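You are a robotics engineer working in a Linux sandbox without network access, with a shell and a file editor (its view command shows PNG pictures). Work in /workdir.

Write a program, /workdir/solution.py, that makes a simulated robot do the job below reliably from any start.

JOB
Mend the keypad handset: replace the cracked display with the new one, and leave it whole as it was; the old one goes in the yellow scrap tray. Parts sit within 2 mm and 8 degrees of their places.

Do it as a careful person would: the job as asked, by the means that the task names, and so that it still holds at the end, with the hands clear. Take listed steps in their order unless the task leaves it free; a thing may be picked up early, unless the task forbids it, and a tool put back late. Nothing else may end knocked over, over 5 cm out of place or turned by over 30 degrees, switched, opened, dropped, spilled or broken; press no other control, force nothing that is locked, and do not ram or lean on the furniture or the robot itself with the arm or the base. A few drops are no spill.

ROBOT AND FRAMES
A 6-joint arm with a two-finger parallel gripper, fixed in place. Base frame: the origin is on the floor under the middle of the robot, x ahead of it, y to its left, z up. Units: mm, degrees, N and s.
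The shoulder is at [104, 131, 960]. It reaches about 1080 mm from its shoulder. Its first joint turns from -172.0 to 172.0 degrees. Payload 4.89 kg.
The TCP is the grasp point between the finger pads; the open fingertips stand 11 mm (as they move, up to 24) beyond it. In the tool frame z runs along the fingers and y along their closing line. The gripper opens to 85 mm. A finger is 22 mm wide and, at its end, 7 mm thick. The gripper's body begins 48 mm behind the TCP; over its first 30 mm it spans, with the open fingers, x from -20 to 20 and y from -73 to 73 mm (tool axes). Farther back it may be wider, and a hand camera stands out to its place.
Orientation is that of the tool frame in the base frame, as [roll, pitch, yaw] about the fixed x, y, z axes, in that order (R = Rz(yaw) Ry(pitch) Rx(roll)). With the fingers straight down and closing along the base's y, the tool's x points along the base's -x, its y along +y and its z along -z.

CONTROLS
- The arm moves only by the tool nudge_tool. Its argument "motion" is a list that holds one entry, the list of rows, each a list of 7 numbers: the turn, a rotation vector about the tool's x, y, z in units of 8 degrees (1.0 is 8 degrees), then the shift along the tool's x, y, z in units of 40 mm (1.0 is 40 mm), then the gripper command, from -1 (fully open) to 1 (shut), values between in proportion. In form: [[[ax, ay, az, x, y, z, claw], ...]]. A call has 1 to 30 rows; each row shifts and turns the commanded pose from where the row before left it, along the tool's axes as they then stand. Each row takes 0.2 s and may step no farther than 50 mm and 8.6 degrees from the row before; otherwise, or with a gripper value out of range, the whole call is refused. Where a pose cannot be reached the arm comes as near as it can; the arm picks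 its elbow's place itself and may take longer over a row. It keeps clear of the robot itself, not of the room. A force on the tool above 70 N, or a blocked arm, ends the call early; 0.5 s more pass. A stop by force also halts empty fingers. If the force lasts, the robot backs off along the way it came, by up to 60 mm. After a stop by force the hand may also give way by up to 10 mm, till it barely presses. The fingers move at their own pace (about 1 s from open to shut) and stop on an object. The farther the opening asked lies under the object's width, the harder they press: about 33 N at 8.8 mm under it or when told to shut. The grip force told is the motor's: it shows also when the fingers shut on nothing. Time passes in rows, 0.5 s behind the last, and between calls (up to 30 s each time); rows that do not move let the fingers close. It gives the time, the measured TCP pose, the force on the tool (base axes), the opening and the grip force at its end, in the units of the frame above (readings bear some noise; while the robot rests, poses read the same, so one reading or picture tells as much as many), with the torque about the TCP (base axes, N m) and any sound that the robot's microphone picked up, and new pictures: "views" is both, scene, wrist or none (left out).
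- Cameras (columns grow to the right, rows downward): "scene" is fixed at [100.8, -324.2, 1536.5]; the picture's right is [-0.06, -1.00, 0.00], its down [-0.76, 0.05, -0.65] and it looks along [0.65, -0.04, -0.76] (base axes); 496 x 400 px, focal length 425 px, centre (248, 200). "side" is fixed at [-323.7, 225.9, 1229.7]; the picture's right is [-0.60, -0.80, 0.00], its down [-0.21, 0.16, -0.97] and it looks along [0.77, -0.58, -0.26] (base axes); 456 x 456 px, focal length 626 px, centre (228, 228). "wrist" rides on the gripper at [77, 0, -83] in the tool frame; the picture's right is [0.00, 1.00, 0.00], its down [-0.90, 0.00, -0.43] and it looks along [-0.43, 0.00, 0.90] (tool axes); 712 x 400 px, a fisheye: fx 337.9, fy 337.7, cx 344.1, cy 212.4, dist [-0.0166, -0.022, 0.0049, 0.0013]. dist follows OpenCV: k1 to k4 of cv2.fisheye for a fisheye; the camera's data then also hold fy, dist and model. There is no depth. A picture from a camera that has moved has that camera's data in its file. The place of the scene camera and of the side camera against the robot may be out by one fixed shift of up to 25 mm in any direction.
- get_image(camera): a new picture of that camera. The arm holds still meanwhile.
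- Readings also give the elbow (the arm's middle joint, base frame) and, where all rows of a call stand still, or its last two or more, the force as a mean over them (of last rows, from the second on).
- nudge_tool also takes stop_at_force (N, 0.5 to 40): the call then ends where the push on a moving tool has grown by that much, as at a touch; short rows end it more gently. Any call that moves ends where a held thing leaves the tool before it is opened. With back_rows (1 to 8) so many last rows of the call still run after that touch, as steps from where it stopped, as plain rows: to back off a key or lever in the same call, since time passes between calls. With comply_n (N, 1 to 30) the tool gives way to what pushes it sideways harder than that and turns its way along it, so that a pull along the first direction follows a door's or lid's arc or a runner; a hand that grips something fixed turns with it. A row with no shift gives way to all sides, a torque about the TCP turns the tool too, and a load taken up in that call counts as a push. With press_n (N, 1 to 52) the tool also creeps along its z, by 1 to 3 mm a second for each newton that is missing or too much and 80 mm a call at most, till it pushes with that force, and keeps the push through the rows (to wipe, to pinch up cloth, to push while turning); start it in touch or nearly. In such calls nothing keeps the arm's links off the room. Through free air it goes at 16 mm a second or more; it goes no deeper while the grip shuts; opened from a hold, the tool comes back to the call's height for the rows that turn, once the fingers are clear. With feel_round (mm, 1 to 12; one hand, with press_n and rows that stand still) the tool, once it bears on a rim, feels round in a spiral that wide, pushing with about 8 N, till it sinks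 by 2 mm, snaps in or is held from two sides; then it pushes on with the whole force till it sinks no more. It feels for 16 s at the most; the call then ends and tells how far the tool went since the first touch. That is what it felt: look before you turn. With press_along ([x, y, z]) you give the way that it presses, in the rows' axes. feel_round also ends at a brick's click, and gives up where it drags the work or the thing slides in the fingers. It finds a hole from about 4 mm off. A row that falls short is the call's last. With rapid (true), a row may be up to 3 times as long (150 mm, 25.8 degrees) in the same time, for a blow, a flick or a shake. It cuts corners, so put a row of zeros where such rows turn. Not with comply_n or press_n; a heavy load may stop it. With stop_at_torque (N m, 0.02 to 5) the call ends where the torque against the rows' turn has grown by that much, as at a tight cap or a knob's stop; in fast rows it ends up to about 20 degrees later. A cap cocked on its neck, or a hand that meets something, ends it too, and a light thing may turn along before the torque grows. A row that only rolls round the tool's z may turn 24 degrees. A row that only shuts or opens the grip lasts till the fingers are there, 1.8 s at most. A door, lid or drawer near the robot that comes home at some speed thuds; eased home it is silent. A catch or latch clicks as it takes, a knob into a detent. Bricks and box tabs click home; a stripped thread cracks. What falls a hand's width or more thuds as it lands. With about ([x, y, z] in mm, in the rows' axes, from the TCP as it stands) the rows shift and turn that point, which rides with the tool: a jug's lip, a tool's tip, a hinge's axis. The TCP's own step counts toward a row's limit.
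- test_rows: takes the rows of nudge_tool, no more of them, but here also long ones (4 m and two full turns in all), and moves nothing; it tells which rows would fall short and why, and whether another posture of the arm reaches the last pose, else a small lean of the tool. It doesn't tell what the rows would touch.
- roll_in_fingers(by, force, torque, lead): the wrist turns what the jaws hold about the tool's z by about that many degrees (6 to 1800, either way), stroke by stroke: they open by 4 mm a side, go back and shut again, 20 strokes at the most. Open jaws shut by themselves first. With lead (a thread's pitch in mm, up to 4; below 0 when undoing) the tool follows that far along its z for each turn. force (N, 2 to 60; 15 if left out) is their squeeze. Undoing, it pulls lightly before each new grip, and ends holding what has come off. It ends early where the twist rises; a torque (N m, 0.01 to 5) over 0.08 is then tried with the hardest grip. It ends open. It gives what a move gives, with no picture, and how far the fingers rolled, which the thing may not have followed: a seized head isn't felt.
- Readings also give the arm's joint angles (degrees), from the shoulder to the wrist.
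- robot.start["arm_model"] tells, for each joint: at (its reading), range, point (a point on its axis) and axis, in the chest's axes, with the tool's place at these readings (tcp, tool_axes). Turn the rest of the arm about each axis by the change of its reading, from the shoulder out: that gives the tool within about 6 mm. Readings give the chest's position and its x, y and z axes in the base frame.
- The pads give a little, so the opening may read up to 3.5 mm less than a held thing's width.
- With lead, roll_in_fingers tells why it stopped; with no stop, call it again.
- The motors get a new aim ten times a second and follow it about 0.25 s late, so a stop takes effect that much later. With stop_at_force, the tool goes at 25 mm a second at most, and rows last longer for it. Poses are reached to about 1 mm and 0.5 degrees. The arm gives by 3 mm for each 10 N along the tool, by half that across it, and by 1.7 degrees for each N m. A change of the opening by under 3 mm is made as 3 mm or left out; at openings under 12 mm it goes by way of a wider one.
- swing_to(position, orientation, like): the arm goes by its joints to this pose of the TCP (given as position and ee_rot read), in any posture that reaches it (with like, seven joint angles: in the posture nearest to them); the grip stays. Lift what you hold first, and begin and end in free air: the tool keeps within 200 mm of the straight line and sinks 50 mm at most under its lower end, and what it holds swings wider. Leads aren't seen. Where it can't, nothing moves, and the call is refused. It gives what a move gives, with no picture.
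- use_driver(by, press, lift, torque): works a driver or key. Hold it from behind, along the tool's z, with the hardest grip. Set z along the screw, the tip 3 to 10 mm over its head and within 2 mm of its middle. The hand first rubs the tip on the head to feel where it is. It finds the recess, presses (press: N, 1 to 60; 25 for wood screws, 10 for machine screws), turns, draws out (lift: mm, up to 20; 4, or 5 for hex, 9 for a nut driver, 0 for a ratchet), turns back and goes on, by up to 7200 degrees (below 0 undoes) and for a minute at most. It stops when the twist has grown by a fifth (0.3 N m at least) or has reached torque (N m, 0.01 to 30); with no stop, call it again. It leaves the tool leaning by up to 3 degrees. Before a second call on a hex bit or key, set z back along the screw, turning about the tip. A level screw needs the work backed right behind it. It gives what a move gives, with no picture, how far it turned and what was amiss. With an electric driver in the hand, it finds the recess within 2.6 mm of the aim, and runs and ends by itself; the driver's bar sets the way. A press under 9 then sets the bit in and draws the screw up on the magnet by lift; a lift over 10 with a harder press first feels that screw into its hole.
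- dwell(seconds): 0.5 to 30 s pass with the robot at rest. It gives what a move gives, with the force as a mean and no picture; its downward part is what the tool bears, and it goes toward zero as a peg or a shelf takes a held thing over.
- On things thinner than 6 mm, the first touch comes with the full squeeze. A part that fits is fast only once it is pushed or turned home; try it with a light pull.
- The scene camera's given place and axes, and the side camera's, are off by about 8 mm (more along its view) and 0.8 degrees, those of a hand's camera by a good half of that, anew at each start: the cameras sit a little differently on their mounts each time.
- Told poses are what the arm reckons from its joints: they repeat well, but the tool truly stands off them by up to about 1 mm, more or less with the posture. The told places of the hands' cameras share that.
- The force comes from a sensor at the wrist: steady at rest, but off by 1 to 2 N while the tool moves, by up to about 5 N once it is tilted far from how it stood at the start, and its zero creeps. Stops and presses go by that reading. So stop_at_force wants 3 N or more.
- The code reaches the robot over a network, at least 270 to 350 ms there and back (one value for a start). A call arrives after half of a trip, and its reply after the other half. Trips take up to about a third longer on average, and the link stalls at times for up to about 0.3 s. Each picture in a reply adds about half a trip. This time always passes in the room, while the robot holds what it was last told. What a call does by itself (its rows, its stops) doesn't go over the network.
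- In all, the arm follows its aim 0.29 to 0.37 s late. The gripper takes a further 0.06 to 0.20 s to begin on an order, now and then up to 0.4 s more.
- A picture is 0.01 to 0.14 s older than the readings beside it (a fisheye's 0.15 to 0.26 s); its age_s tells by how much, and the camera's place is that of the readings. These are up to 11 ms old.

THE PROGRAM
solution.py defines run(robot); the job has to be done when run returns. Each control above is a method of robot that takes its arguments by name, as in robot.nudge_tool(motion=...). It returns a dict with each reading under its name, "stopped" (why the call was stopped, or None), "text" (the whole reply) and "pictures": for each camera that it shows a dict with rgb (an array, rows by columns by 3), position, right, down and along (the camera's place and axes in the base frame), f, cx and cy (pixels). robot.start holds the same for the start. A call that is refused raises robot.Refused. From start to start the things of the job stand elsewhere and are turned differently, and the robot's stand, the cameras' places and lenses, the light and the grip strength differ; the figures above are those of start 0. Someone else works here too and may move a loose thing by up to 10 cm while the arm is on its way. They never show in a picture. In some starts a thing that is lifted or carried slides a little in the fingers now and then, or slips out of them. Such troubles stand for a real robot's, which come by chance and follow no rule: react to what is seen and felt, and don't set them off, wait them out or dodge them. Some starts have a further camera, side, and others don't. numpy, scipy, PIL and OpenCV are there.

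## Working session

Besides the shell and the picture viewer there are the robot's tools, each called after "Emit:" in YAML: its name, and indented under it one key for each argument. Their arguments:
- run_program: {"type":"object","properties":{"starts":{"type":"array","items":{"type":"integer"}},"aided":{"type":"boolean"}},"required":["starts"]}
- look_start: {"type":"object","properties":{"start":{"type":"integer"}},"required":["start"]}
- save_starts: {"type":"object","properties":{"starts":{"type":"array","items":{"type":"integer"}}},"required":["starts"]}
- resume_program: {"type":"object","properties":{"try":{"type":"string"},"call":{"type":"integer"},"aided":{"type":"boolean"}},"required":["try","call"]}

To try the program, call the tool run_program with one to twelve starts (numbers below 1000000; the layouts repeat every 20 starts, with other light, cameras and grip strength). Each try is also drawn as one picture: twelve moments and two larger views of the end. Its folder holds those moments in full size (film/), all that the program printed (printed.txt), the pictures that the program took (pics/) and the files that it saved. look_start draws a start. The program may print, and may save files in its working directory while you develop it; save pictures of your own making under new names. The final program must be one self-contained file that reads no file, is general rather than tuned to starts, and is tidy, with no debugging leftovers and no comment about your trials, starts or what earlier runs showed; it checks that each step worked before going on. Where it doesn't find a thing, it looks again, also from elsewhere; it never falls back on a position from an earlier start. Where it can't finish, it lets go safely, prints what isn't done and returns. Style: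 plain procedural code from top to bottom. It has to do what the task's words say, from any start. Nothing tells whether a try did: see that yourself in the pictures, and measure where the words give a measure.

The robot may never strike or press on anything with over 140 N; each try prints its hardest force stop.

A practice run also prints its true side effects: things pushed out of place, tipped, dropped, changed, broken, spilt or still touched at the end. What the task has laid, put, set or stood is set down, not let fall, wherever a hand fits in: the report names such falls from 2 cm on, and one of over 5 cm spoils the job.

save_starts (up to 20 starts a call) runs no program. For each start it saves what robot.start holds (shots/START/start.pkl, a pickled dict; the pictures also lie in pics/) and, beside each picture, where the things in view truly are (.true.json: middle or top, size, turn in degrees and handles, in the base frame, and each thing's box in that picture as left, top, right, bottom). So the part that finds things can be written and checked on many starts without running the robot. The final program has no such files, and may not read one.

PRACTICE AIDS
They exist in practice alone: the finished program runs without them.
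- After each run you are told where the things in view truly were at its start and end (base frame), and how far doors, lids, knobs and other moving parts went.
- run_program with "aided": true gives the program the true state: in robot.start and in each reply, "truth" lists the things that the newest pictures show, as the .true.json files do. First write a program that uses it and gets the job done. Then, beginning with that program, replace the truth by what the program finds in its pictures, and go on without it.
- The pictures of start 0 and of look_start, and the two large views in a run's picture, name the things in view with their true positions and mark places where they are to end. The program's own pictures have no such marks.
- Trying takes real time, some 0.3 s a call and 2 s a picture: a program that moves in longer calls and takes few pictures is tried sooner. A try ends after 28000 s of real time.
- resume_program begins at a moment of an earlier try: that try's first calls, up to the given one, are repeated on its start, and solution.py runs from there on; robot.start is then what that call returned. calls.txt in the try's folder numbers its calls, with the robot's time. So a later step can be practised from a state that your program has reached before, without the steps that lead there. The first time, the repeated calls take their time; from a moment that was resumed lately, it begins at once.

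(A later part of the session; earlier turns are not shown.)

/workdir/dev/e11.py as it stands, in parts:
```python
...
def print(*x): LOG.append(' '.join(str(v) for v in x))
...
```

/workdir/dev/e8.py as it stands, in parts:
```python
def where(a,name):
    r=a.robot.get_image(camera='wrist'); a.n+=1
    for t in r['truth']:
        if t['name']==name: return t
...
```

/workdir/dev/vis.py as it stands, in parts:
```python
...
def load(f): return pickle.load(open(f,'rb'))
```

View /workdir/pics/m.png

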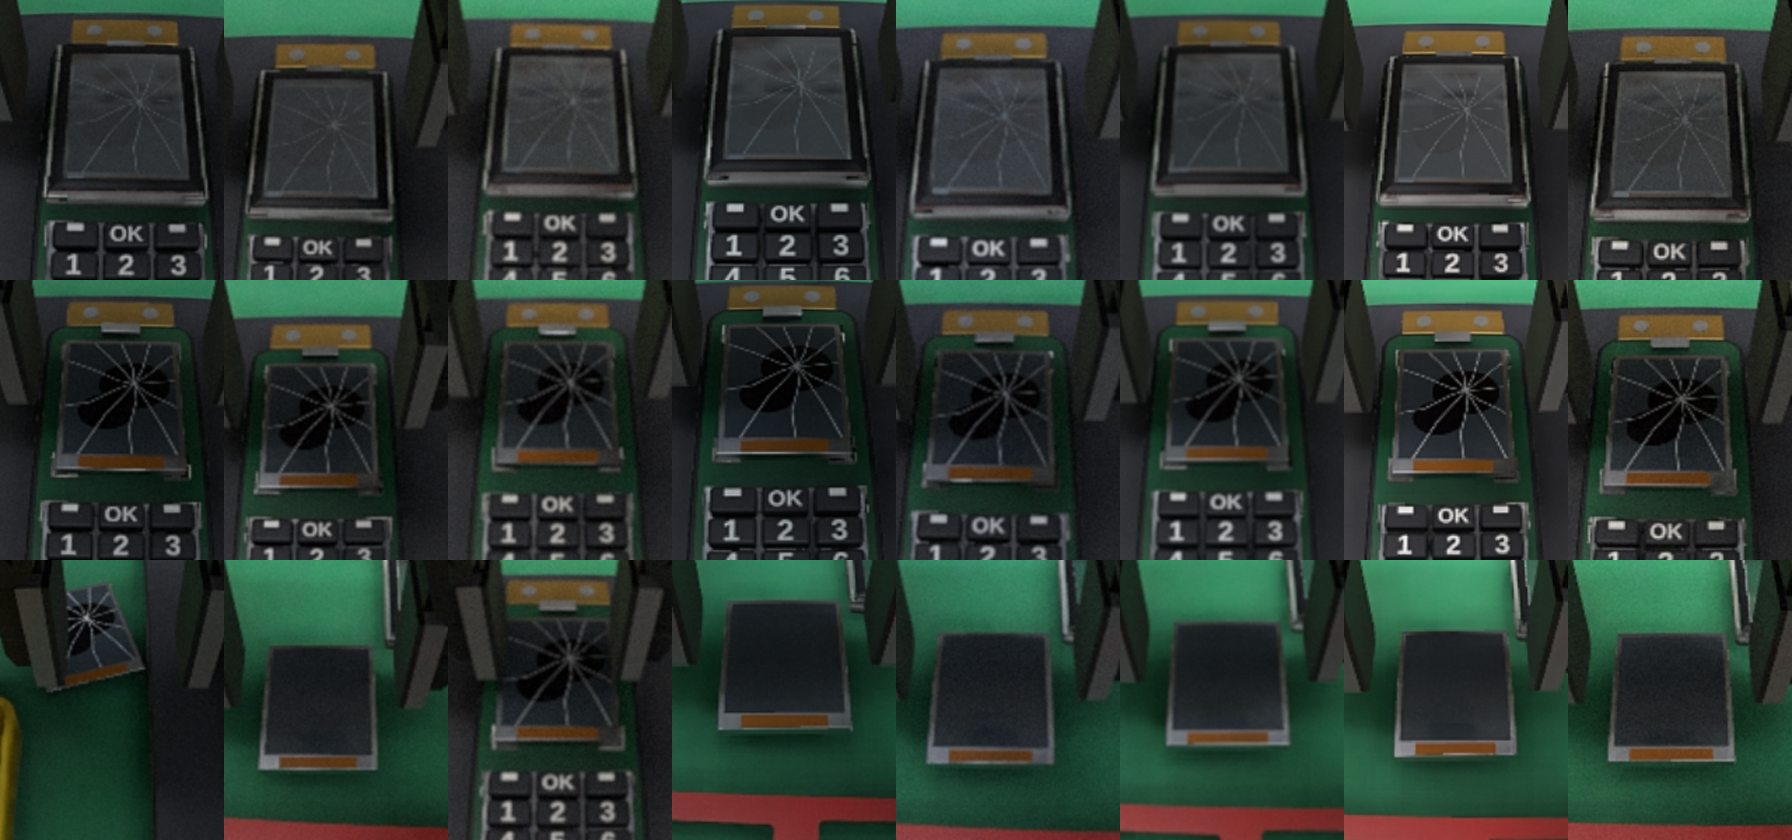

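```bash
cd /workdir; cat > dev/core.py <<'E'
import cv2
import numpy as np
from scipy.ndimage import gaussian_filter1d
from scipy.optimize import least_squares
from scipy.spatial.transform import Rotation

LIGHT = np.array([0.33, 0.34, 0.33])
RED = np.array([1.0, -1.3, 0.3])
GREEN = np.array([-0.8, 1.3, -0.5])
WARM = np.array([0.8, 0.2, -1.0])
now = {'mount': np.eye(4)}

def frame(place=(0, 0, 0), turn=(0, 0, 0)):
    pose = np.eye(4)
    pose[:3, :3] = Rotation.from_euler('xyz', turn, degrees=True).as_matrix()
    pose[:3, 3] = place
    return pose

def apply(pose, points):
    return points @ pose[:3, :3].T + pose[:3, 3]

def angles(pose):
    return Rotation.from_matrix(pose[:3, :3]).as_euler('xyz', degrees=True)

def outline(back, front, half, top, tint, foot=None, corner=1.0, sides='fbs', hole=False, step=2.0):
    xs = np.linspace(back + corner, front - corner, max(2, int((front - back - 2 * corner) / step) + 1))
    ys = np.linspace(corner - half, half - corner, max(2, int(2 * (half - corner) / step) + 1))
    rim = [(x, s * half, 0, s) for s in (1, -1) for x in xs if 's' in sides]
    rim += [(front, y, 1, 0) for y in ys if 'f' in sides] + [(back, y, -1, 0) for y in ys if 'b' in sides]
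    out = -1 if hole else 1
    layers = [(top, 0)] if foot is None else [(top, 1), (foot, -1)]
    return np.array([(x, y, z, out * a, out * b, 0, *tint, wall) for z, wall in layers for x, y, a, b in rim])

def tip(gap):
    return np.sqrt(57.15 ** 2 - (gap / 2 - 6) ** 2) - 33.4

def view_of(s):
    pic = s['pic']; told = np.eye(4)
    told[:3, :3] = Rotation.from_matrix(np.array([pic['right'], pic['down'], pic['along']]).T).as_matrix()
    told[:3, 3] = pic['position']
    return dict(pic=pic, rgb=pic['rgb'].astype(np.float32), told=told, tool=frame(s['position'], s['ee_rot']), gap=s['finger_gap'])

def camera(view):
    return view['told'] @ now['mount']

def project(view, points):
    pic, cam = view['pic'], camera(view)
    x, y, z = np.moveaxis((points - cam[:3, 3]) @ cam[:3, :3], -1, 0)
    r = np.hypot(x, y) + 1e-9
    t = np.arctan2(r, z)
    scale = t * np.polyval([*pic['dist'][::-1], 1], t * t) / r
    return np.stack([pic['cx'] + pic['f'] * scale * x, pic['cy'] + pic['fy'] * scale * y], -1)

def in_sight(view, points):
    u, v = np.moveaxis(project(view, points), -1, 0)
    rows, columns = view['rgb'].shape[:2]
    clear = (u > 4) & (u < columns - 5) & (v > 4) & (v < rows - 5)
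    clear &= np.hypot(u - view['pic']['cx'], v - view['pic']['cy']) < 335
    to_tool = np.linalg.inv(view['tool'])
    eye = apply(to_tool, camera(view)[:3, 3])
    rays = apply(to_tool, points) - eye + 1e-9
    pad, end = view['gap'] / 2, tip(view['gap'])
    for box in (((-12, pad - 0.8, -60), (12, pad + 8.5, end + 0.8)), ((-9, pad, -60), (9, pad + 17, end - 7)),
                ((-20, pad + 3, -60), (20, pad + 50, end - 33))):
        for side in (1, -1):
            a, b = ((np.array(corner) * (1, side, 1) - eye) / rays for corner in box)
            enters = np.minimum(a, b).max(-1)
            clear &= (enters > np.maximum(a, b).min(-1)) | (enters > 1)
    return clear

def sample(view, pixels):
    pixels = pixels.astype(np.float32)
    return cv2.remap(view['rgb'], pixels[..., 0], pixels[..., 1], cv2.INTER_CUBIC)

def match(view, edges, pose, reach):
    points, normals = apply(pose, edges[:, :3]), edges[:, 3:6] @ pose[:3, :3].T
    faces = ((camera(view)[:3, 3] - points) * normals).sum(1)
    index = np.nonzero(in_sight(view, points) & (faces * edges[:, 9] <= 0))[0]
    if len(index) == 0:
        return index, np.zeros((0, 2)), np.zeros((0, 2)), np.zeros(0)
    points, normals = points[index], normals[index]
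    pixels = project(view, points)
    along = project(view, points + 0.5 * np.cross(normals, pose[:3, 2])) - pixels
    along /= np.linalg.norm(along, axis=1)[:, None]
    across = along[:, ::-1] * (1, -1)
    across *= np.sign(((project(view, points + 0.5 * normals) - pixels) * across).sum(1))[:, None]
    steps = np.arange(-reach - 3, reach + 3.01, 0.25)
    line = pixels[:, None] + steps[:, None] * across[:, None]
    profile = sum(sample(view, line + k * along[:, None]) for k in (-2, -1, 0, 1, 2)) / 5
    fall = -4 * gaussian_filter1d((profile * edges[index, None, 6:9]).sum(-1), 2.5, axis=1, order=1)
    before, here, after = fall[:, 11:-13], fall[:, 12:-12], fall[:, 13:-11]
    steps = steps[12:-12]
    merit = np.where((here >= before) & (here > after) & (here > 1.5), here * np.exp(-0.5 * (steps / reach) ** 2), 0)
    best = np.arange(len(index)), merit.argmax(1)
    bend = np.minimum(before[best] - 2 * here[best] + after[best], -1e-6)
    offset = steps[best[1]] + 0.125 * np.clip((before[best] - after[best]) / bend, -1, 1)
    return index, pixels + offset[:, None] * across, across, np.tanh(here[best] / 8) * (merit[best] > 0)

def misses(view, edges, pose, found):
    index, pixels, across, weight = found
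    return ((project(view, apply(pose, edges[index, :3])) - pixels) * across).sum(1) * weight

def fit(views, edges, guess, slack, reaches=(6, 3, 2)):
    change = np.zeros(6)
    pose = guess
    for reach in reaches:
        found = [match(view, edges, pose, reach) for view in views]
        def errors(x):
            return np.concatenate([misses(v, edges, guess @ frame(x[:3], x[3:]), f) for v, f in zip(views, found)] + [x / slack])
        change = least_squares(errors, change, loss='soft_l1' if reach>3 else 'cauchy', f_scale=reach / 5).x
        pose = guess @ frame(change[:3], change[3:])
    return pose, min(agreement(v,edges,pose) for v in views)

def agreement(view, edges, pose):
    found = match(view, edges, pose, 1)
    return found[3].sum() / max(len(found[3]), 0.4 * (edges[:, 9] >= 0).sum())
E
cat > dev/dims.py <<'E'
import sys; sys.path.insert(0,'/workdir/dev')
from core import *; import pickle
np.set_printoptions(suppress=True,precision=2,linewidth=220)
def free_model(build,G0):
    M0=build(G0); J={}
    for k in G0:
        g=dict(G0); g[k]+=1e-4; m=build(g)
        if m.shape!=M0.shape: g[k]-=2e-4; m=build(g); J[k]=(M0-m)[:,:3]/1e-4
        else: J[k]=(m-M0)[:,:3]/1e-4
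    return M0,J
GH=dict(px=84.9,py=54.9,pz=-14.9,pf=-22,b0=56,b1=67.6,by=17.65,bz=-1.9,cx=56,cy=24.1,cz=8.6,d0=-44.5,d1=-1.13,dy=16.75,k0=9.4,k1=47.5,ky=18.05,ct=7.6)
def handset(g):
    return np.vstack([outline(-g['px'],g['px'],g['py'],g['pz'],-GREEN,g['pf'],9,step=4),
       outline(g['b0'],g['b1'],g['by'],g['bz'],WARM,-14.9,1.5,'fs')[:],outline(-g['b1'],-g['b0'],g['by'],g['bz'],WARM,-14.9,1.5,'bs'),
       outline(-g['cx'],g['cx'],g['cy'],g['cz'],RED,0,9),outline(g['d0'],g['d1'],g['dy'],g['cz'],RED,g['ct'],2,hole=True),outline(g['k0'],g['k1'],g['ky'],g['cz'],RED,g['ct'],2,hole=True)])
def draw(v,items,box=None,s=3):
    im=cv2.resize(np.clip(v['rgb'][:,:,::-1]*1.5,0,255).astype(np.uint8),None,fx=s,fy=s,interpolation=cv2.INTER_CUBIC)
    for M,T in items:
        i,q,n,w=match(v,M,T,1); uv=project(v,apply(T,M[i,:3]))
        for p,k in zip(uv,w): cv2.circle(im,(int((p[0]+.5)*s),int((p[1]+.5)*s)),1,(0,255,255) if k>0.4 else (255,0,255),-1)
    im=im[::-1,::-1]
    if box: im=im[box[2]*s:box[3]*s,box[0]*s:box[1]*s]
    return im
if __name__=='__main__':
  M0,J=free_model(handset,GH); MOUNT={}
  for st in range(1,9):
    S=pickle.load(open(f'/workdir/runs/012_start{st}/shots.pkl','rb'))
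    H=[t for t in S[1]['truth'] if 'cover' in t['name']][0]['centre']
    V=[view_of(s) for s in S[0:7]]; now['mount']=np.eye(4)
    T0=frame([H[0],H[1],765],[0,0,90]); first=[]
    for v in V:
        best=max((fit([v],M0,T0@frame([a,b,0]),np.array([10,10,10,2,2,2.]),(12,6,3,2)) for a in (-5,0,5) for b in (-4,4)),key=lambda r:r[1])
        first.append(match(v,M0,best[0],2))
    free=[k for k in GH if k not in ('cz','b0')]
    x=np.zeros(9+len(free))
    def un(x):
        M=M0.copy()
        for k,d in zip(free,x[9:]): M[:,:3]+=J[k]*d
        now['mount']=frame(x[:3],x[3:6])
        return T0@frame(x[6:9]),M
    for it in range(4):
        T,M=un(x); ms=first if it==0 else [match(v,M,T,2) for v in V]
        def res(x):
            T,M=un(x)
            return np.concatenate([misses(v,M,T,f) for v,f in zip(V,ms)]+[x[9:]*(3 if it<1 else 0.05),x[:6]*0.05,[x[8]*10]])
        r=least_squares(res,x,loss='cauchy' if it else 'soft_l1',f_scale=0.4); x=r.x
    T,M=un(x); MOUNT[st]=(now['mount'],T)
    print(st,'cam',x[:6],'H',x[6:9],'rms',np.median(abs(r.fun)).round(2),np.array([agreement(v,M,T) for v in V])); print('    ',' '.join(f'{k}={GH[k]+d:.2f}' for k,d in zip(free,x[9:])))
    if st==4: cv2.imwrite('/workdir/pics/m.png',np.hstack([draw(V[2],[(M,T)],(180,580,50,330),2),draw(V[5],[(M,T)],(200,600,50,330),2)]))
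  pickle.dump(MOUNT,open('/workdir/dev/mount.pkl','wb'))
E
time python3 dev/dims.py
```

```text
1 cam [ 2.5  -0.65  6.53  0.05  0.48 -0.41] H [-0.14  0.04  1.92] rms 0.2 [0.91 0.96 0.91 0.92 0.93 0.89 0.92]
     px=84.96 py=54.88 pz=-15.00 pf=-21.40 b1=67.30 by=17.49 bz=-1.38 cx=55.90 cy=24.02 d0=-44.82 d1=-0.98 dy=16.91 k0=9.40 k1=47.83 ky=18.23 ct=7.89
2 cam [-4.2   4.34 -5.42  0.12  0.1  -0.25] H [-0.06 -0.02  1.45] rms 0.21 [0.93 0.96 0.88 0.88 0.94 0.95 0.87]
     px=84.94 py=54.90 pz=-15.28 pf=-20.94 b1=67.20 by=17.50 bz=-1.54 cx=55.81 cy=24.03 d0=-44.82 d1=-0.96 dy=16.85 k0=9.34 k1=47.70 ky=18.15 ct=7.78
3 cam [ 0.88 -4.05  0.86 -0.07 -0.11 -0.36] H [0.48 0.08 0.03] rms 0.24 [0.91 0.96 0.87 0.88 0.96 0.74 0.82]
     px=84.53 py=54.65 pz=-15.01 pf=-21.03 b1=66.77 by=17.47 bz=-0.97 cx=55.63 cy=24.06 d0=-44.56 d1=-1.05 dy=16.76 k0=9.25 k1=47.40 ky=18.07 ct=7.85
4 cam [ 1.09 -4.29  8.07  0.18 -0.07  0.04] H [-0.35  0.3   2.9 ] rms 0.21 [0.94 0.96 0.91 0.91 0.97 0.95 0.8 ]
     px=84.90 py=54.86 pz=-14.95 pf=-22.05 b1=66.79 by=17.43 bz=-0.46 cx=55.85 cy=24.03 d0=-44.85 d1=-1.05 dy=16.88 k0=9.32 k1=47.72 ky=18.20 ct=8.10
5 cam [-2.56  2.87  4.26  0.08 -0.19 -0.3 ] H [-0.09 -0.97  1.3 ] rms 0.21 [0.92 0.97 0.9  0.88 0.96 0.94 0.93]
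     px=85.14 py=55.02 pz=-15.26 pf=-20.74 b1=67.55 by=17.62 bz=-1.69 cx=55.98 cy=24.13 d0=-44.80 d1=-1.01 dy=16.88 k0=9.46 k1=47.78 ky=18.19 ct=7.87
6 cam [-0.14 -1.93  1.06  0.34 -0.17  0.18] H [-0.11 -0.12  0.61] rms 0.19 [0.93 0.96 0.88 0.87 0.95 0.88 0.9 ]
     px=84.88 py=54.88 pz=-15.18 pf=-20.85 b1=67.14 by=17.52 bz=-1.28 cx=55.78 cy=24.08 d0=-44.77 d1=-1.08 dy=16.80 k0=9.32 k1=47.59 ky=18.12 ct=7.87
7 cam [-1.27  0.06 -0.23  0.14  0.38  0.27] H [ 0.3  -0.02  0.74] rms 0.19 [0.94 0.98 0.95 0.95 0.98 0.97 0.86]
     px=84.96 py=54.95 pz=-15.36 pf=-20.26 b1=67.21 by=17.54 bz=-1.68 cx=55.77 cy=23.98 d0=-44.79 d1=-0.94 dy=16.87 k0=9.32 k1=47.72 ky=18.22 ct=7.83
8 cam [-2.4   3.32  4.57 -0.2   0.21 -0.  ] H [ 0.02 -0.06  1.22] rms 0.15 [0.91 0.97 0.91 0.88 0.97 0.96 0.94]
     px=84.86 py=54.85 pz=-15.08 pf=-20.77 b1=67.31 by=17.50 bz=-1.66 cx=55.84 cy=24.01 d0=-44.73 d1=-1.01 dy=16.85 k0=9.42 k1=47.70 ky=18.19 ct=8.03
real	0m21.925s
user	0m26.869s
sys	0m0.294s
```

View /workdir/pics/m.png

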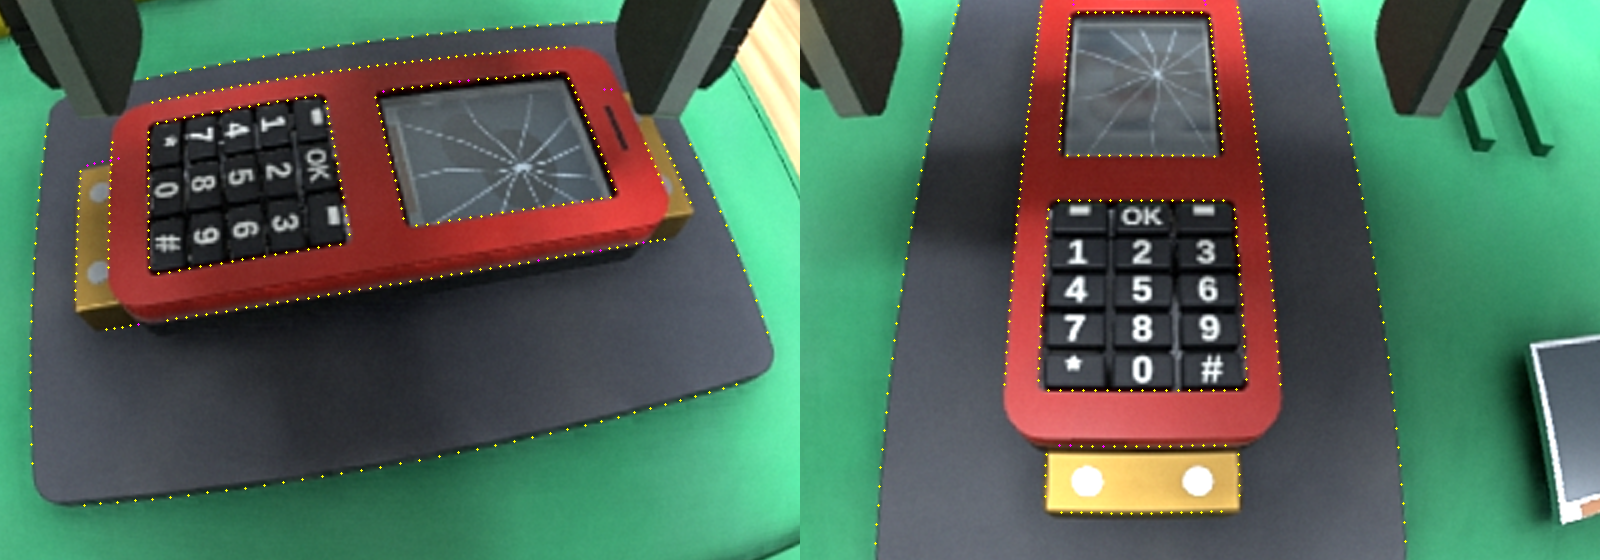

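```bash
cd /workdir; python3 - <<'E'
import re
s=open('dev/core.py').read()
s=s.replace("return ((project(view, apply(pose, edges[index, :3])) - pixels) * across).sum(1) * weight","return np.arcsinh(((project(view, apply(pose, edges[index, :3])) - pixels) * across).sum(1) / leeway) * weight")
s=s.replace("def misses(view, edges, pose, found):","def misses(view, edges, pose, found, leeway=0.4):")
s=s.replace("frame(x[:3], x[3:]), f) for","frame(x[:3], x[3:]), f, reach / 5) for").replace("change, loss='soft_l1' if reach>3 else 'cauchy', f_scale=reach / 5)","change, method='lm')")
open('dev/core.py','w').write(s)
s=open('dev/dims.py').read()
s=s.replace("x,loss='cauchy' if it else 'soft_l1',f_scale=0.4)","x,method='lm')").replace("x[8]*10","x[8]*100")
open('dev/dims.py','w').write(s)
E
python3 dev/dims.py
cat > dev/dims2.py <<'E'
import sys; sys.path.insert(0,'/workdir/dev')
from dims import *
MOUNT=pickle.load(open('/workdir/dev/mount.pkl','rb'))
GD=dict(x=22,y=17,z=3.5,g0=-20.8,g1=17,gy=15.7,gz=3.5,s0=18,s1=22,sy=11,sz=3.5)
def display(g):
    return np.vstack([outline(-g['x'],g['x'],g['y'],g['z'],-GREEN,0,1.5),outline(g['g0'],g['g1'],g['gy'],g['gz'],-LIGHT),outline(g['s0'],g['s1'],g['sy'],g['sz'],WARM,corner=1,step=1)])
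GB=dict(x=25.5,y=20.5,z=5,f=0,ox=24.5,oy=19.5,oz=6.6,ix=21.2,iy=16.2,iz=6.6)
def bezel(g):
    return np.vstack([outline(-g['x'],g['x'],g['y'],g['z'],LIGHT-GREEN,g['f'],1.5),outline(-g['ox'],g['ox'],g['oy'],g['oz'],-LIGHT,corner=2),outline(-g['ix'],g['ix'],g['iy'],g['iz'],LIGHT)])
ims=[]
for name,build,G,groups,fixed in (('new display',display,GD,[(29,30,20,19,14,1,2),(36,)],('z',)),('white display bezel',bezel,GB,[(12,13,14,15),(20,37,38)],('f',))):
  M0,J=free_model(build,G); free=[k for k in G if k not in fixed]
  for st in (2,4,5,7,8):
    S=pickle.load(open(f'/workdir/runs/012_start{st}/shots.pkl','rb')); now['mount']=MOUNT[st][0]
    data=[]
    for gi,g in enumerate(groups):
        t=[t for t in S[g[0]]['truth'] if t['name']==name][0]
        same=[i for i in g if any(u['name']==name and u['centre']==t['centre'] for u in S[i]['truth'])]
        V=[view_of(S[i]) for i in same]
        T,q=fit(V,M0,frame([*t['centre'][:2],t['foot_top_z'][0]],[0,0,t['yaw']+270]),np.array([3,3,1,1,1,3.]),(4,2,2))
        data.append((V,T,t))
    x=np.zeros(6*len(data)+len(free)); n=6*len(data)
    def un(x):
        M=M0.copy()
        for k,d in zip(free,x[n:]): M[:,:3]+=J[k]*d
        return M,[T@frame(x[6*i:6*i+3],x[6*i+3:6*i+6]) for i,(V,T,t) in enumerate(data)]
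    for it in range(3):
        M,Ts=un(x); ms=[[match(v,M,T,2) for v in d[0]] for d,T in zip(data,Ts)]
        def res(x):
            M,Ts=un(x)
            return np.concatenate([misses(v,M,T,f) for d,T,m in zip(data,Ts,ms) for v,f in zip(d[0],m)]+[x*0.3]+[[(T[2,3]-d[2]['foot_top_z'][0])*3] for d,T in zip(data,Ts)])
        x=least_squares(res,x,method='lm').x
    M,Ts=un(x)
    print(st,' '.join(f'{k}={G[k]+d:.2f}' for k,d in zip(free,x[n:])))
    for d,T in zip(data,Ts): print('     ',T[:3,3],angles(T),d[2]['centre'],d[2]['yaw'],d[2]['tilt'],np.array([agreement(v,M,T) for v in d[0]]))
    if st==7:
        for d,T in zip(data,Ts): ims.append(draw(d[0][min(1,len(d[0])-1)],[(M,T)],(290,450,40,230),4 )) 
cv2.imwrite('/workdir/pics/m.png',np.vstack([np.hstack(ims[:2]),np.hstack(ims[2:])]))
E
python3 dev/dims2.py
```

```text
1 cam [ 2.4  -1.18  9.06  0.11  0.5  -0.42] H [-0.11  0.04  0.01] rms 0.58 [0.92 0.96 0.89 0.91 0.92 0.89 0.92]
     px=84.51 py=54.59 pz=-14.89 pf=-20.98 b1=66.81 by=17.37 bz=-1.19 cx=55.53 cy=23.89 d0=-44.52 d1=-0.93 dy=16.78 k0=9.38 k1=47.52 ky=18.09 ct=8.04
2 cam [-4.24  3.93 -3.42  0.16  0.11 -0.25] H [-0.01 -0.02  0.01] rms 0.57 [0.93 0.96 0.86 0.87 0.94 0.93 0.86]
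     px=84.51 py=54.63 pz=-15.04 pf=-20.74 b1=66.78 by=17.39 bz=-1.29 cx=55.59 cy=23.93 d0=-44.53 d1=-0.99 dy=16.74 k0=9.31 k1=47.41 ky=18.05 ct=7.99
3 cam [ 0.9  -4.04  0.95 -0.07 -0.11 -0.36] H [0.47 0.1  0.  ] rms 0.59 [0.92 0.96 0.89 0.87 0.96 0.77 0.85]
     px=84.49 py=54.62 pz=-14.99 pf=-21.02 b1=66.56 by=17.42 bz=-0.63 cx=55.59 cy=24.03 d0=-44.55 d1=-1.05 dy=16.76 k0=9.25 k1=47.38 ky=18.06 ct=7.82
4 cam [ 1.   -5.17 11.68  0.22 -0.04  0.04] H [-0.32  0.3   0.01] rms 0.52 [0.94 0.94 0.88 0.9  0.75 0.94 0.84]
     px=84.34 py=54.51 pz=-14.82 pf=-21.21 b1=66.14 by=17.27 bz=-0.15 cx=55.49 cy=23.88 d0=-44.47 d1=-1.05 dy=16.73 k0=9.31 k1=47.34 ky=18.04 ct=8.26
5 cam [-2.57  2.53  6.13  0.11 -0.18 -0.3 ] H [-0.07 -0.96  0.01] rms 0.54 [0.93 0.97 0.88 0.87 0.96 0.94 0.92]
     px=84.69 py=54.74 pz=-15.09 pf=-20.57 b1=67.12 by=17.52 bz=-1.42 cx=55.70 cy=24.02 d0=-44.50 d1=-1.00 dy=16.77 k0=9.44 k1=47.49 ky=18.06 ct=8.04
6 cam [-0.15 -2.07  1.98  0.35 -0.17  0.18] H [-0.1  -0.12  0.01] rms 0.48 [0.94 0.96 0.86 0.86 0.95 0.89 0.93]
     px=84.66 py=54.74 pz=-15.12 pf=-20.71 b1=66.60 by=17.42 bz=-0.64 cx=55.64 cy=24.02 d0=-44.65 d1=-1.08 dy=16.76 k0=9.28 k1=47.45 ky=18.07 ct=7.90
7 cam [-1.3  -0.11  0.89  0.16  0.38  0.26] H [ 0.31 -0.01  0.01] rms 0.47 [0.94 0.98 0.94 0.94 0.98 0.96 0.92]
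     px=84.68 py=54.77 pz=-15.25 pf=-20.15 b1=66.76 by=17.42 bz=-1.14 cx=55.59 cy=23.91 d0=-44.62 d1=-0.93 dy=16.81 k0=9.31 k1=47.57 ky=18.15 ct=7.92
8 cam [-2.42  3.    6.4  -0.16  0.22 -0.  ] H [ 0.04 -0.05  0.01] rms 0.41 [0.91 0.97 0.91 0.88 0.96 0.95 0.95]
     px=84.45 py=54.58 pz=-14.98 pf=-20.44 b1=66.91 by=17.40 bz=-1.47 cx=55.54 cy=23.89 d0=-44.47 d1=-1.01 dy=16.75 k0=9.39 k1=47.44 ky=18.08 ct=8.12
2 x=21.98 y=17.08 g0=-20.40 g1=17.39 gy=15.40 gz=3.51 s0=18.37 s1=21.75 sy=10.84 sz=3.69
      [ 574.82 -519.67  749.28] [-0.03 -0.08 92.17] [575.0, -519.0, 752.0] -178.0 0 [0.8  0.79 0.97 0.88 0.87]
      [ 685.22 -596.04  764.75] [-0.04 -0.85 89.96] [685.0, -596.0, 767.0] 180.0 0 [0.68]
4 x=21.83 y=16.96 g0=-20.44 g1=17.51 gy=15.44 gz=3.55 s0=18.30 s1=21.75 sy=10.93 sz=3.52
      [ 524.68 -521.52  749.01] [ 0.17 -0.17 91.95] [525.0, -521.0, 752.0] -178.0 0 [0.76 0.8  0.94 0.88 0.79]
      [ 634.48 -596.52  764.57] [ 0.14 -0.47 90.  ] [635.0, -596.0, 767.0] -180.0 0 [0.7]
5 x=22.03 y=17.09 g0=-20.54 g1=17.46 gy=15.43 gz=3.31 s0=18.58 s1=21.84 sy=10.93 sz=3.34
      [ 525.51 -471.25  749.27] [-0.27  0.07 91.53] [525.0, -471.0, 752.0] -178.0 0 [0.81 0.77 0.93 0.87 0.87]
      [ 635.9  -545.93  765.02] [ 0.14 -1.33 90.17] [635.0, -546.0, 767.0] 180.0 0 [0.66]
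7 x=21.93 y=17.03 g0=-20.45 g1=17.44 gy=15.44 gz=3.71 s0=18.38 s1=21.78 sy=10.97 sz=3.76
      [ 474.53 -421.12  748.91] [-0.12 -0.   91.16] [475.0, -421.0, 752.0] -179.0 0 [0.83 0.81 0.95 0.89 0.88]
      [ 585.   -495.95  764.57] [-0.32 -0.77 90.35] [585.0, -496.0, 767.0] -180.0 0 [0.69]
8 x=21.94 y=16.97 g0=-20.39 g1=17.37 gy=15.45 gz=3.38 s0=18.30 s1=21.70 sy=11.01 sz=3.54
      [ 474.78 -521.83  749.13] [-0.37 -0.17 91.02] [475.0, -521.0, 752.0] -179.0 0 [0.81 0.83 0.97 0.85 0.87]
      [ 585.06 -595.58  764.61] [-0.61 -0.81 90.3 ] [585.0, -596.0, 767.0] -180.0 0 [0.74]
2 x=24.95 y=20.33 z=6.68 ox=24.11 oy=19.06 oz=6.26 ix=20.70 iy=15.93 iz=6.38
      [ 684.96 -596.01  765.46] [ 0.15  0.12 90.01] [685.0, -596.0, 768.0] 180.0 0 [0.   0.85 0.86 0.85]
      [ 532.8  -574.2   743.71] [-0.22 -0.1  89.8 ] [533.0, -574.0, 746.0] 180.0 0 [0.92 0.92 0.93]
4 x=24.92 y=20.66 z=3.86 ox=24.16 oy=19.11 oz=6.12 ix=20.61 iy=15.87 iz=6.19
      [ 634.54 -596.25  765.62] [ 0.03  0.29 89.97] [635.0, -596.0, 768.0] 180.0 0 [0.   0.86 0.85]
      [ 483.32 -573.41  743.47] [-0.11  0.02 90.13] [484.0, -573.0, 746.0] -180.0 0 [0.95 0.93 0.94]
5 x=25.37 y=20.59 z=5.83 ox=24.23 oy=19.15 oz=5.95 ix=20.88 iy=16.04 iz=6.25
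      [ 636.08 -546.59  765.17] [-0.8   0.09 90.01] [635.0, -546.0, 768.0] -180.0 0 [0.   0.88 0.82]
      [ 482.98 -523.22  743.26] [ 0.01  0.19 90.15] [482.0, -523.0, 746.0] 180.0 0 [0.92 0.92 0.94]
7 x=24.82 y=20.28 z=6.98 ox=24.27 oy=19.24 oz=6.22 ix=20.76 iy=15.95 iz=6.45
      [ 584.92 -495.85  764.84] [-0.22  0.17 90.04] [585.0, -496.0, 768.0] -180.0 0 [0.   0.91 0.88 0.57]
      [ 433.   -472.56  742.84] [-0.3   0.13 89.86] [433.0, -473.0, 746.0] 180.0 0 [0.97 0.95 0.98]Traceback (most recent call last):
  File "/workdir/dev/dims2.py", line 17, in <module>
    t=[t for t in S[g[0]]['truth'] if t['name']==name][0]
      ~~~~~~~~~~~~~~~~~~~~~~~~~~~~~~~~~~~~~~~~~~~~~~~~^^^
IndexError: list index out of range
```

View /workdir/pics/m.png

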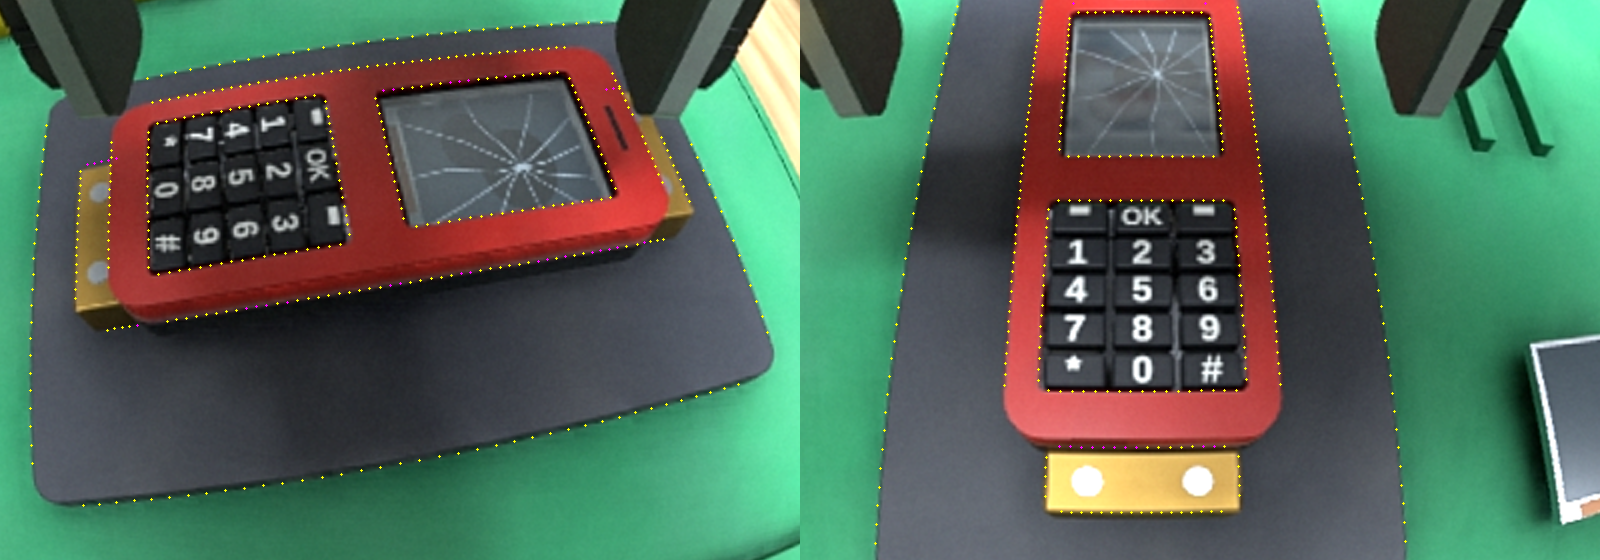

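```bash
cd /workdir; cat > dev/foc.py <<'E'
import sys; sys.path.insert(0,'/workdir/dev')
from dims import *
MOUNT=pickle.load(open('/workdir/dev/mount.pkl','rb'))
G=dict(px=85,py=55,pz=-15,pf=-21,b0=56,b1=67.2,by=17.5,bz=-1.4,cx=55.9,cy=24.05,cz=8.6,d0=-44.85,d1=-1.05,dy=16.87,k0=9.35,k1=47.75,ky=18.2,ct=7.9)
M=handset(G)
for st in range(1,9):
    S=pickle.load(open(f'/workdir/runs/012_start{st}/shots.pkl','rb'))
    V=[view_of(s) for s in S[0:7]]; m0,T0=MOUNT[st]; f0=(V[0]['pic']['f'],V[0]['pic']['fy'])
    for mode in ('z','zf','zfk'):
        x=np.zeros(12); d0=V[0]['pic']['dist'].copy()
        def un(x):
            now['mount']=m0@frame(x[:3],x[3:6])
            for v in V: v['pic']['f'],v['pic']['fy']=np.array(f0)*(1+x[9]/100); v['pic']['dist']=d0+[x[10]/100,0,0,0]
            return T0@frame(x[6:9])
        for it in range(3):
            T=un(x); ms=[match(v,M,T,2) for v in V]
            def res(x):
                T=un(x); return np.concatenate([misses(v,M,T,f) for v,f in zip(V,ms)]+[x*0.05,[x[9]*(0 if 'f' in mode else 1e3),x[10]*(0 if 'k' in mode else 1e3)]])
            r=least_squares(res,x,method='lm'); x=r.x
        un(x); print(st,mode,now['mount'][:3,3],angles(now['mount']),'H',x[6:9],'f%',x[9:11],round(r.cost)); un(x*0)
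E
python3 dev/foc.py
```

```text
1 z [ 2.49 -0.6   6.48] [ 0.07  0.48 -0.43] H [ 0.01 -0.01  1.89] f% [-0. -0.] 891
1 zf [ 2.51 -0.58  6.83] [ 0.08  0.48 -0.43] H [-0.   -0.01  1.89] f% [-0.2  0. ] 905
1 zfk [ 2.51 -0.58  6.84] [ 0.08  0.48 -0.43] H [-0.   -0.01  1.89] f% [-0.22  0.08] 907
2 z [-4.22  4.3  -5.73] [ 0.1   0.1  -0.25] H [-0.02 -0.01  1.44] f% [-0.  0.] 899
2 zf [-4.17  4.33 -5.06] [ 0.11  0.08 -0.25] H [-0.03 -0.    1.46] f% [-0.38  0.  ] 897
2 zfk [-4.16  4.34 -5.03] [ 0.12  0.08 -0.25] H [-0.03 -0.01  1.43] f% [-0.48  0.54] 894
3 z [ 0.98 -4.05 -0.49] [-0.12 -0.14 -0.37] H [-0.02  0.02  0.56] f% [-0.  0.] 1187
3 zf [ 1.   -4.02  0.01] [-0.11 -0.15 -0.37] H [-0.02  0.01  0.55] f% [-0.28  0.  ] 1196
3 zfk [ 1.01 -4.01 -0.01] [-0.1  -0.15 -0.37] H [-0.02  0.02  0.54] f% [-0.34  0.47] 1197
4 z [ 1.1  -4.23  7.87] [ 0.18 -0.07  0.04] H [-0.07 -0.01  3.03] f% [-0. -0.] 748
4 zf [ 1.11 -4.22  8.1 ] [ 0.19 -0.08  0.04] H [-0.07 -0.01  3.  ] f% [-0.13  0.  ] 745
4 zfk [ 1.11 -4.22  8.1 ] [ 0.19 -0.08  0.04] H [-0.07 -0.01  3.01] f% [-0.15  0.12] 746
5 z [-2.58  2.84  4.47] [ 0.08 -0.18 -0.3 ] H [ 0.02 -0.    1.15] f% [-0. -0.] 845
5 zf [-2.54  2.86  5.01] [ 0.09 -0.2  -0.3 ] H [ 0.02 -0.    1.17] f% [-0.33  0.  ] 833
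5 zfk [-2.54  2.86  5.02] [ 0.09 -0.2  -0.3 ] H [ 0.02 -0.    1.17] f% [-0.36  0.16] 832
6 z [-0.1  -1.97  0.56] [ 0.31 -0.18  0.18] H [-0.04  0.    0.79] f% [-0.  0.] 847
6 zf [-0.07 -1.93  1.24] [ 0.32 -0.19  0.18] H [-0.05  0.    0.79] f% [-0.4  0. ] 835
6 zfk [-0.05 -1.92  1.3 ] [ 0.33 -0.2   0.18] H [-0.05  0.    0.77] f% [-0.53  0.61] 829
7 z [-1.27  0.06 -0.71] [0.12 0.37 0.26] H [ 0.01 -0.01  0.84] f% [-0. -0.] 763
7 zf [-1.22  0.11  0.01] [0.14 0.36 0.26] H [ 0.01 -0.01  0.84] f% [-0.42  0.  ] 772
7 zfk [-1.21  0.12  0.04] [0.14 0.36 0.26] H [ 0.01 -0.01  0.84] f% [-0.49  0.36] 779
8 z [-2.4   3.38  4.12] [-0.2   0.21  0.  ] H [ 0.03 -0.01  1.42] f% [-0. -0.] 653
8 zf [-2.36  3.41  4.83] [-0.19  0.19 -0.  ] H [ 0.02 -0.01  1.43] f% [-0.43 -0.  ] 660
8 zfk [-2.36  3.41  4.82] [-0.19  0.19 -0.  ] H [ 0.02 -0.01  1.43] f% [-0.42 -0.03] 660
```

```bash
cd /workdir; cat > dev/foc.py <<'E'
import sys; sys.path.insert(0,'/workdir/dev')
from dims import *
MOUNT=pickle.load(open('/workdir/dev/mount.pkl','rb'))
G=dict(px=84.9,py=54.9,pz=-15,pf=-21,b0=56,b1=67.1,by=17.5,bz=-1.4,cx=55.8,cy=24.05,cz=8.6,d0=-44.8,d1=-1.05,dy=16.87,k0=9.35,k1=47.7,ky=18.2,ct=7.9)
M=handset(G)
for st in range(1,9):
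    S=pickle.load(open(f'/workdir/runs/012_start{st}/shots.pkl','rb'))
    V=[view_of(S[i]) for i in (0,1,2,3,5,6)]; m0,T0=MOUNT[st]
    x=np.zeros(8)
    def un(x):
        now['mount']=m0@frame(x[:3],x[3:6]); return T0@frame([*x[6:8],0])
    for it in range(3):
        T=un(x); ms=[match(v,M,T,2) for v in V]
        def res(x):
            T=un(x); return np.concatenate([misses(v,M,T,f) for v,f in zip(V,ms)]+[x*0.05])
        r=least_squares(res,x,method='lm'); x=r.x
    T=un(x); print(st,now['mount'][:3,3],angles(now['mount']),'H',T[:3,3],round(r.cost)); MOUNT[st]=(now['mount'],T)
pickle.dump(MOUNT,open('/workdir/dev/mount.pkl','wb'))
E
python3 dev/foc.py; sed -i 's/(12,13,14,15),(20,37,38)/(13,14),(20,37,38)/; s/for st in (2,4,5,7,8)/for st in (2,4,5,7)/' dev/dims2.py; python3 dev/dims2.py
```

```text
1 [ 2.58 -1.38  8.4 ] [ 0.07  0.46 -0.41] H [ 634.94 -473.12  765.01] 623
2 [-4.35  3.71 -4.24] [ 0.11  0.13 -0.27] H [ 685.07 -573.03  765.01] 722
3 [ 1.05 -4.24  0.18] [-0.11 -0.16 -0.36] H [ 584.85 -472.55  765.  ] 1033
4 [ 1.1  -5.49 10.88] [ 0.18 -0.07  0.05] H [ 634.71 -573.41  765.01] 699
5 [-2.65  2.37  5.7 ] [ 0.08 -0.17 -0.31] H [ 635.99 -523.05  765.01] 678
6 [-0.05 -2.27  1.49] [ 0.31 -0.19  0.19] H [ 535.1  -523.15  765.01] 707
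7 [-1.21 -0.27  0.24] [0.12 0.36 0.27] H [ 584.99 -472.68  765.01] 603
8 [-2.4   2.78  5.64] [-0.2   0.21 -0.  ] H [ 585.06 -572.94  765.01] 559
2 x=22.00 y=17.11 g0=-20.40 g1=17.39 gy=15.42 gz=3.57 s0=18.38 s1=21.76 sy=10.85 sz=3.75
      [ 574.75 -519.23  749.88] [-0.04 -0.04 92.2 ] [575.0, -519.0, 752.0] -178.0 0 [0.8  0.79 0.97 0.88 0.87]
      [ 685.17 -595.78  765.09] [-0.08 -0.57 89.96] [685.0, -596.0, 767.0] 180.0 0 [0.68]
4 x=21.84 y=16.99 g0=-20.41 g1=17.53 gy=15.44 gz=3.61 s0=18.31 s1=21.76 sy=10.94 sz=3.56
      [ 524.71 -520.98  749.6 ] [ 0.21 -0.13 91.93] [525.0, -521.0, 752.0] -178.0 0 [0.77 0.8  0.94 0.88 0.82]
      [ 634.51 -596.13  764.96] [ 0.16 -0.25 89.97] [635.0, -596.0, 767.0] -180.0 0 [0.7]
5 x=22.05 y=17.12 g0=-20.53 g1=17.45 gy=15.44 gz=3.37 s0=18.56 s1=21.83 sy=10.94 sz=3.40
      [ 525.46 -470.99  749.53] [-0.26  0.09 91.54] [525.0, -471.0, 752.0] -178.0 0 [0.81 0.79 0.93 0.88 0.87]
      [ 635.85 -545.78  765.15] [ 0.14 -1.12 90.18] [635.0, -546.0, 767.0] 180.0 0 [0.66]
7 x=21.93 y=17.04 g0=-20.43 g1=17.44 gy=15.44 gz=3.75 s0=18.38 s1=21.78 sy=10.98 sz=3.82
      [ 474.56 -420.78  749.43] [-0.09  0.05 91.14] [475.0, -421.0, 752.0] -179.0 0 [0.82 0.81 0.93 0.89 0.88]
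      [ 585.03 -495.75  764.89] [-0.3  -0.53 90.32] [585.0, -496.0, 767.0] -180.0 0 [0.69]
2 x=25.08 y=20.48 z=6.60 ox=24.21 oy=19.17 oz=6.33 ix=20.79 iy=16.00 iz=6.51
      [ 684.83 -596.01  765.27] [ 0.22  0.22 89.92] [685.0, -596.0, 768.0] 180.0 0 [0.84 0.87]
      [ 532.76 -574.15  743.64] [-0.14  0.07 89.81] [533.0, -574.0, 746.0] 180.0 0 [0.93 0.92 0.92]
4 x=24.76 y=20.65 z=4.53 ox=24.18 oy=19.13 oz=6.59 ix=20.62 iy=15.89 iz=6.67
      [ 634.57 -595.8   765.65] [ 0.06  0.38 89.95] [635.0, -596.0, 768.0] 180.0 0 [0.86 0.85]
      [ 483.35 -572.96  743.5 ] [-0.1   0.1  90.11] [484.0, -573.0, 746.0] -180.0 0 [0.95 0.93 0.94]
5 x=25.31 y=20.60 z=6.15 ox=24.25 oy=19.17 oz=6.16 ix=20.90 iy=16.05 iz=6.47
      [ 636.05 -546.4   765.19] [-0.8   0.13 90.03] [635.0, -546.0, 768.0] -180.0 0 [0.88 0.82]
      [ 482.94 -523.03  743.29] [ 0.    0.23 90.16] [482.0, -523.0, 746.0] 180.0 0 [0.92 0.92 0.94]
7 x=24.69 y=20.28 z=7.41 ox=24.26 oy=19.26 oz=6.58 ix=20.73 iy=15.96 iz=6.87
      [ 584.89 -495.58  764.94] [-0.21  0.33 90.  ] [585.0, -496.0, 768.0] -180.0 0 [0.92 0.88]
      [ 433.03 -472.31  742.93] [-0.3   0.34 89.85] [433.0, -473.0, 746.0] 180.0 0 [0.96 0.95 0.98]
```

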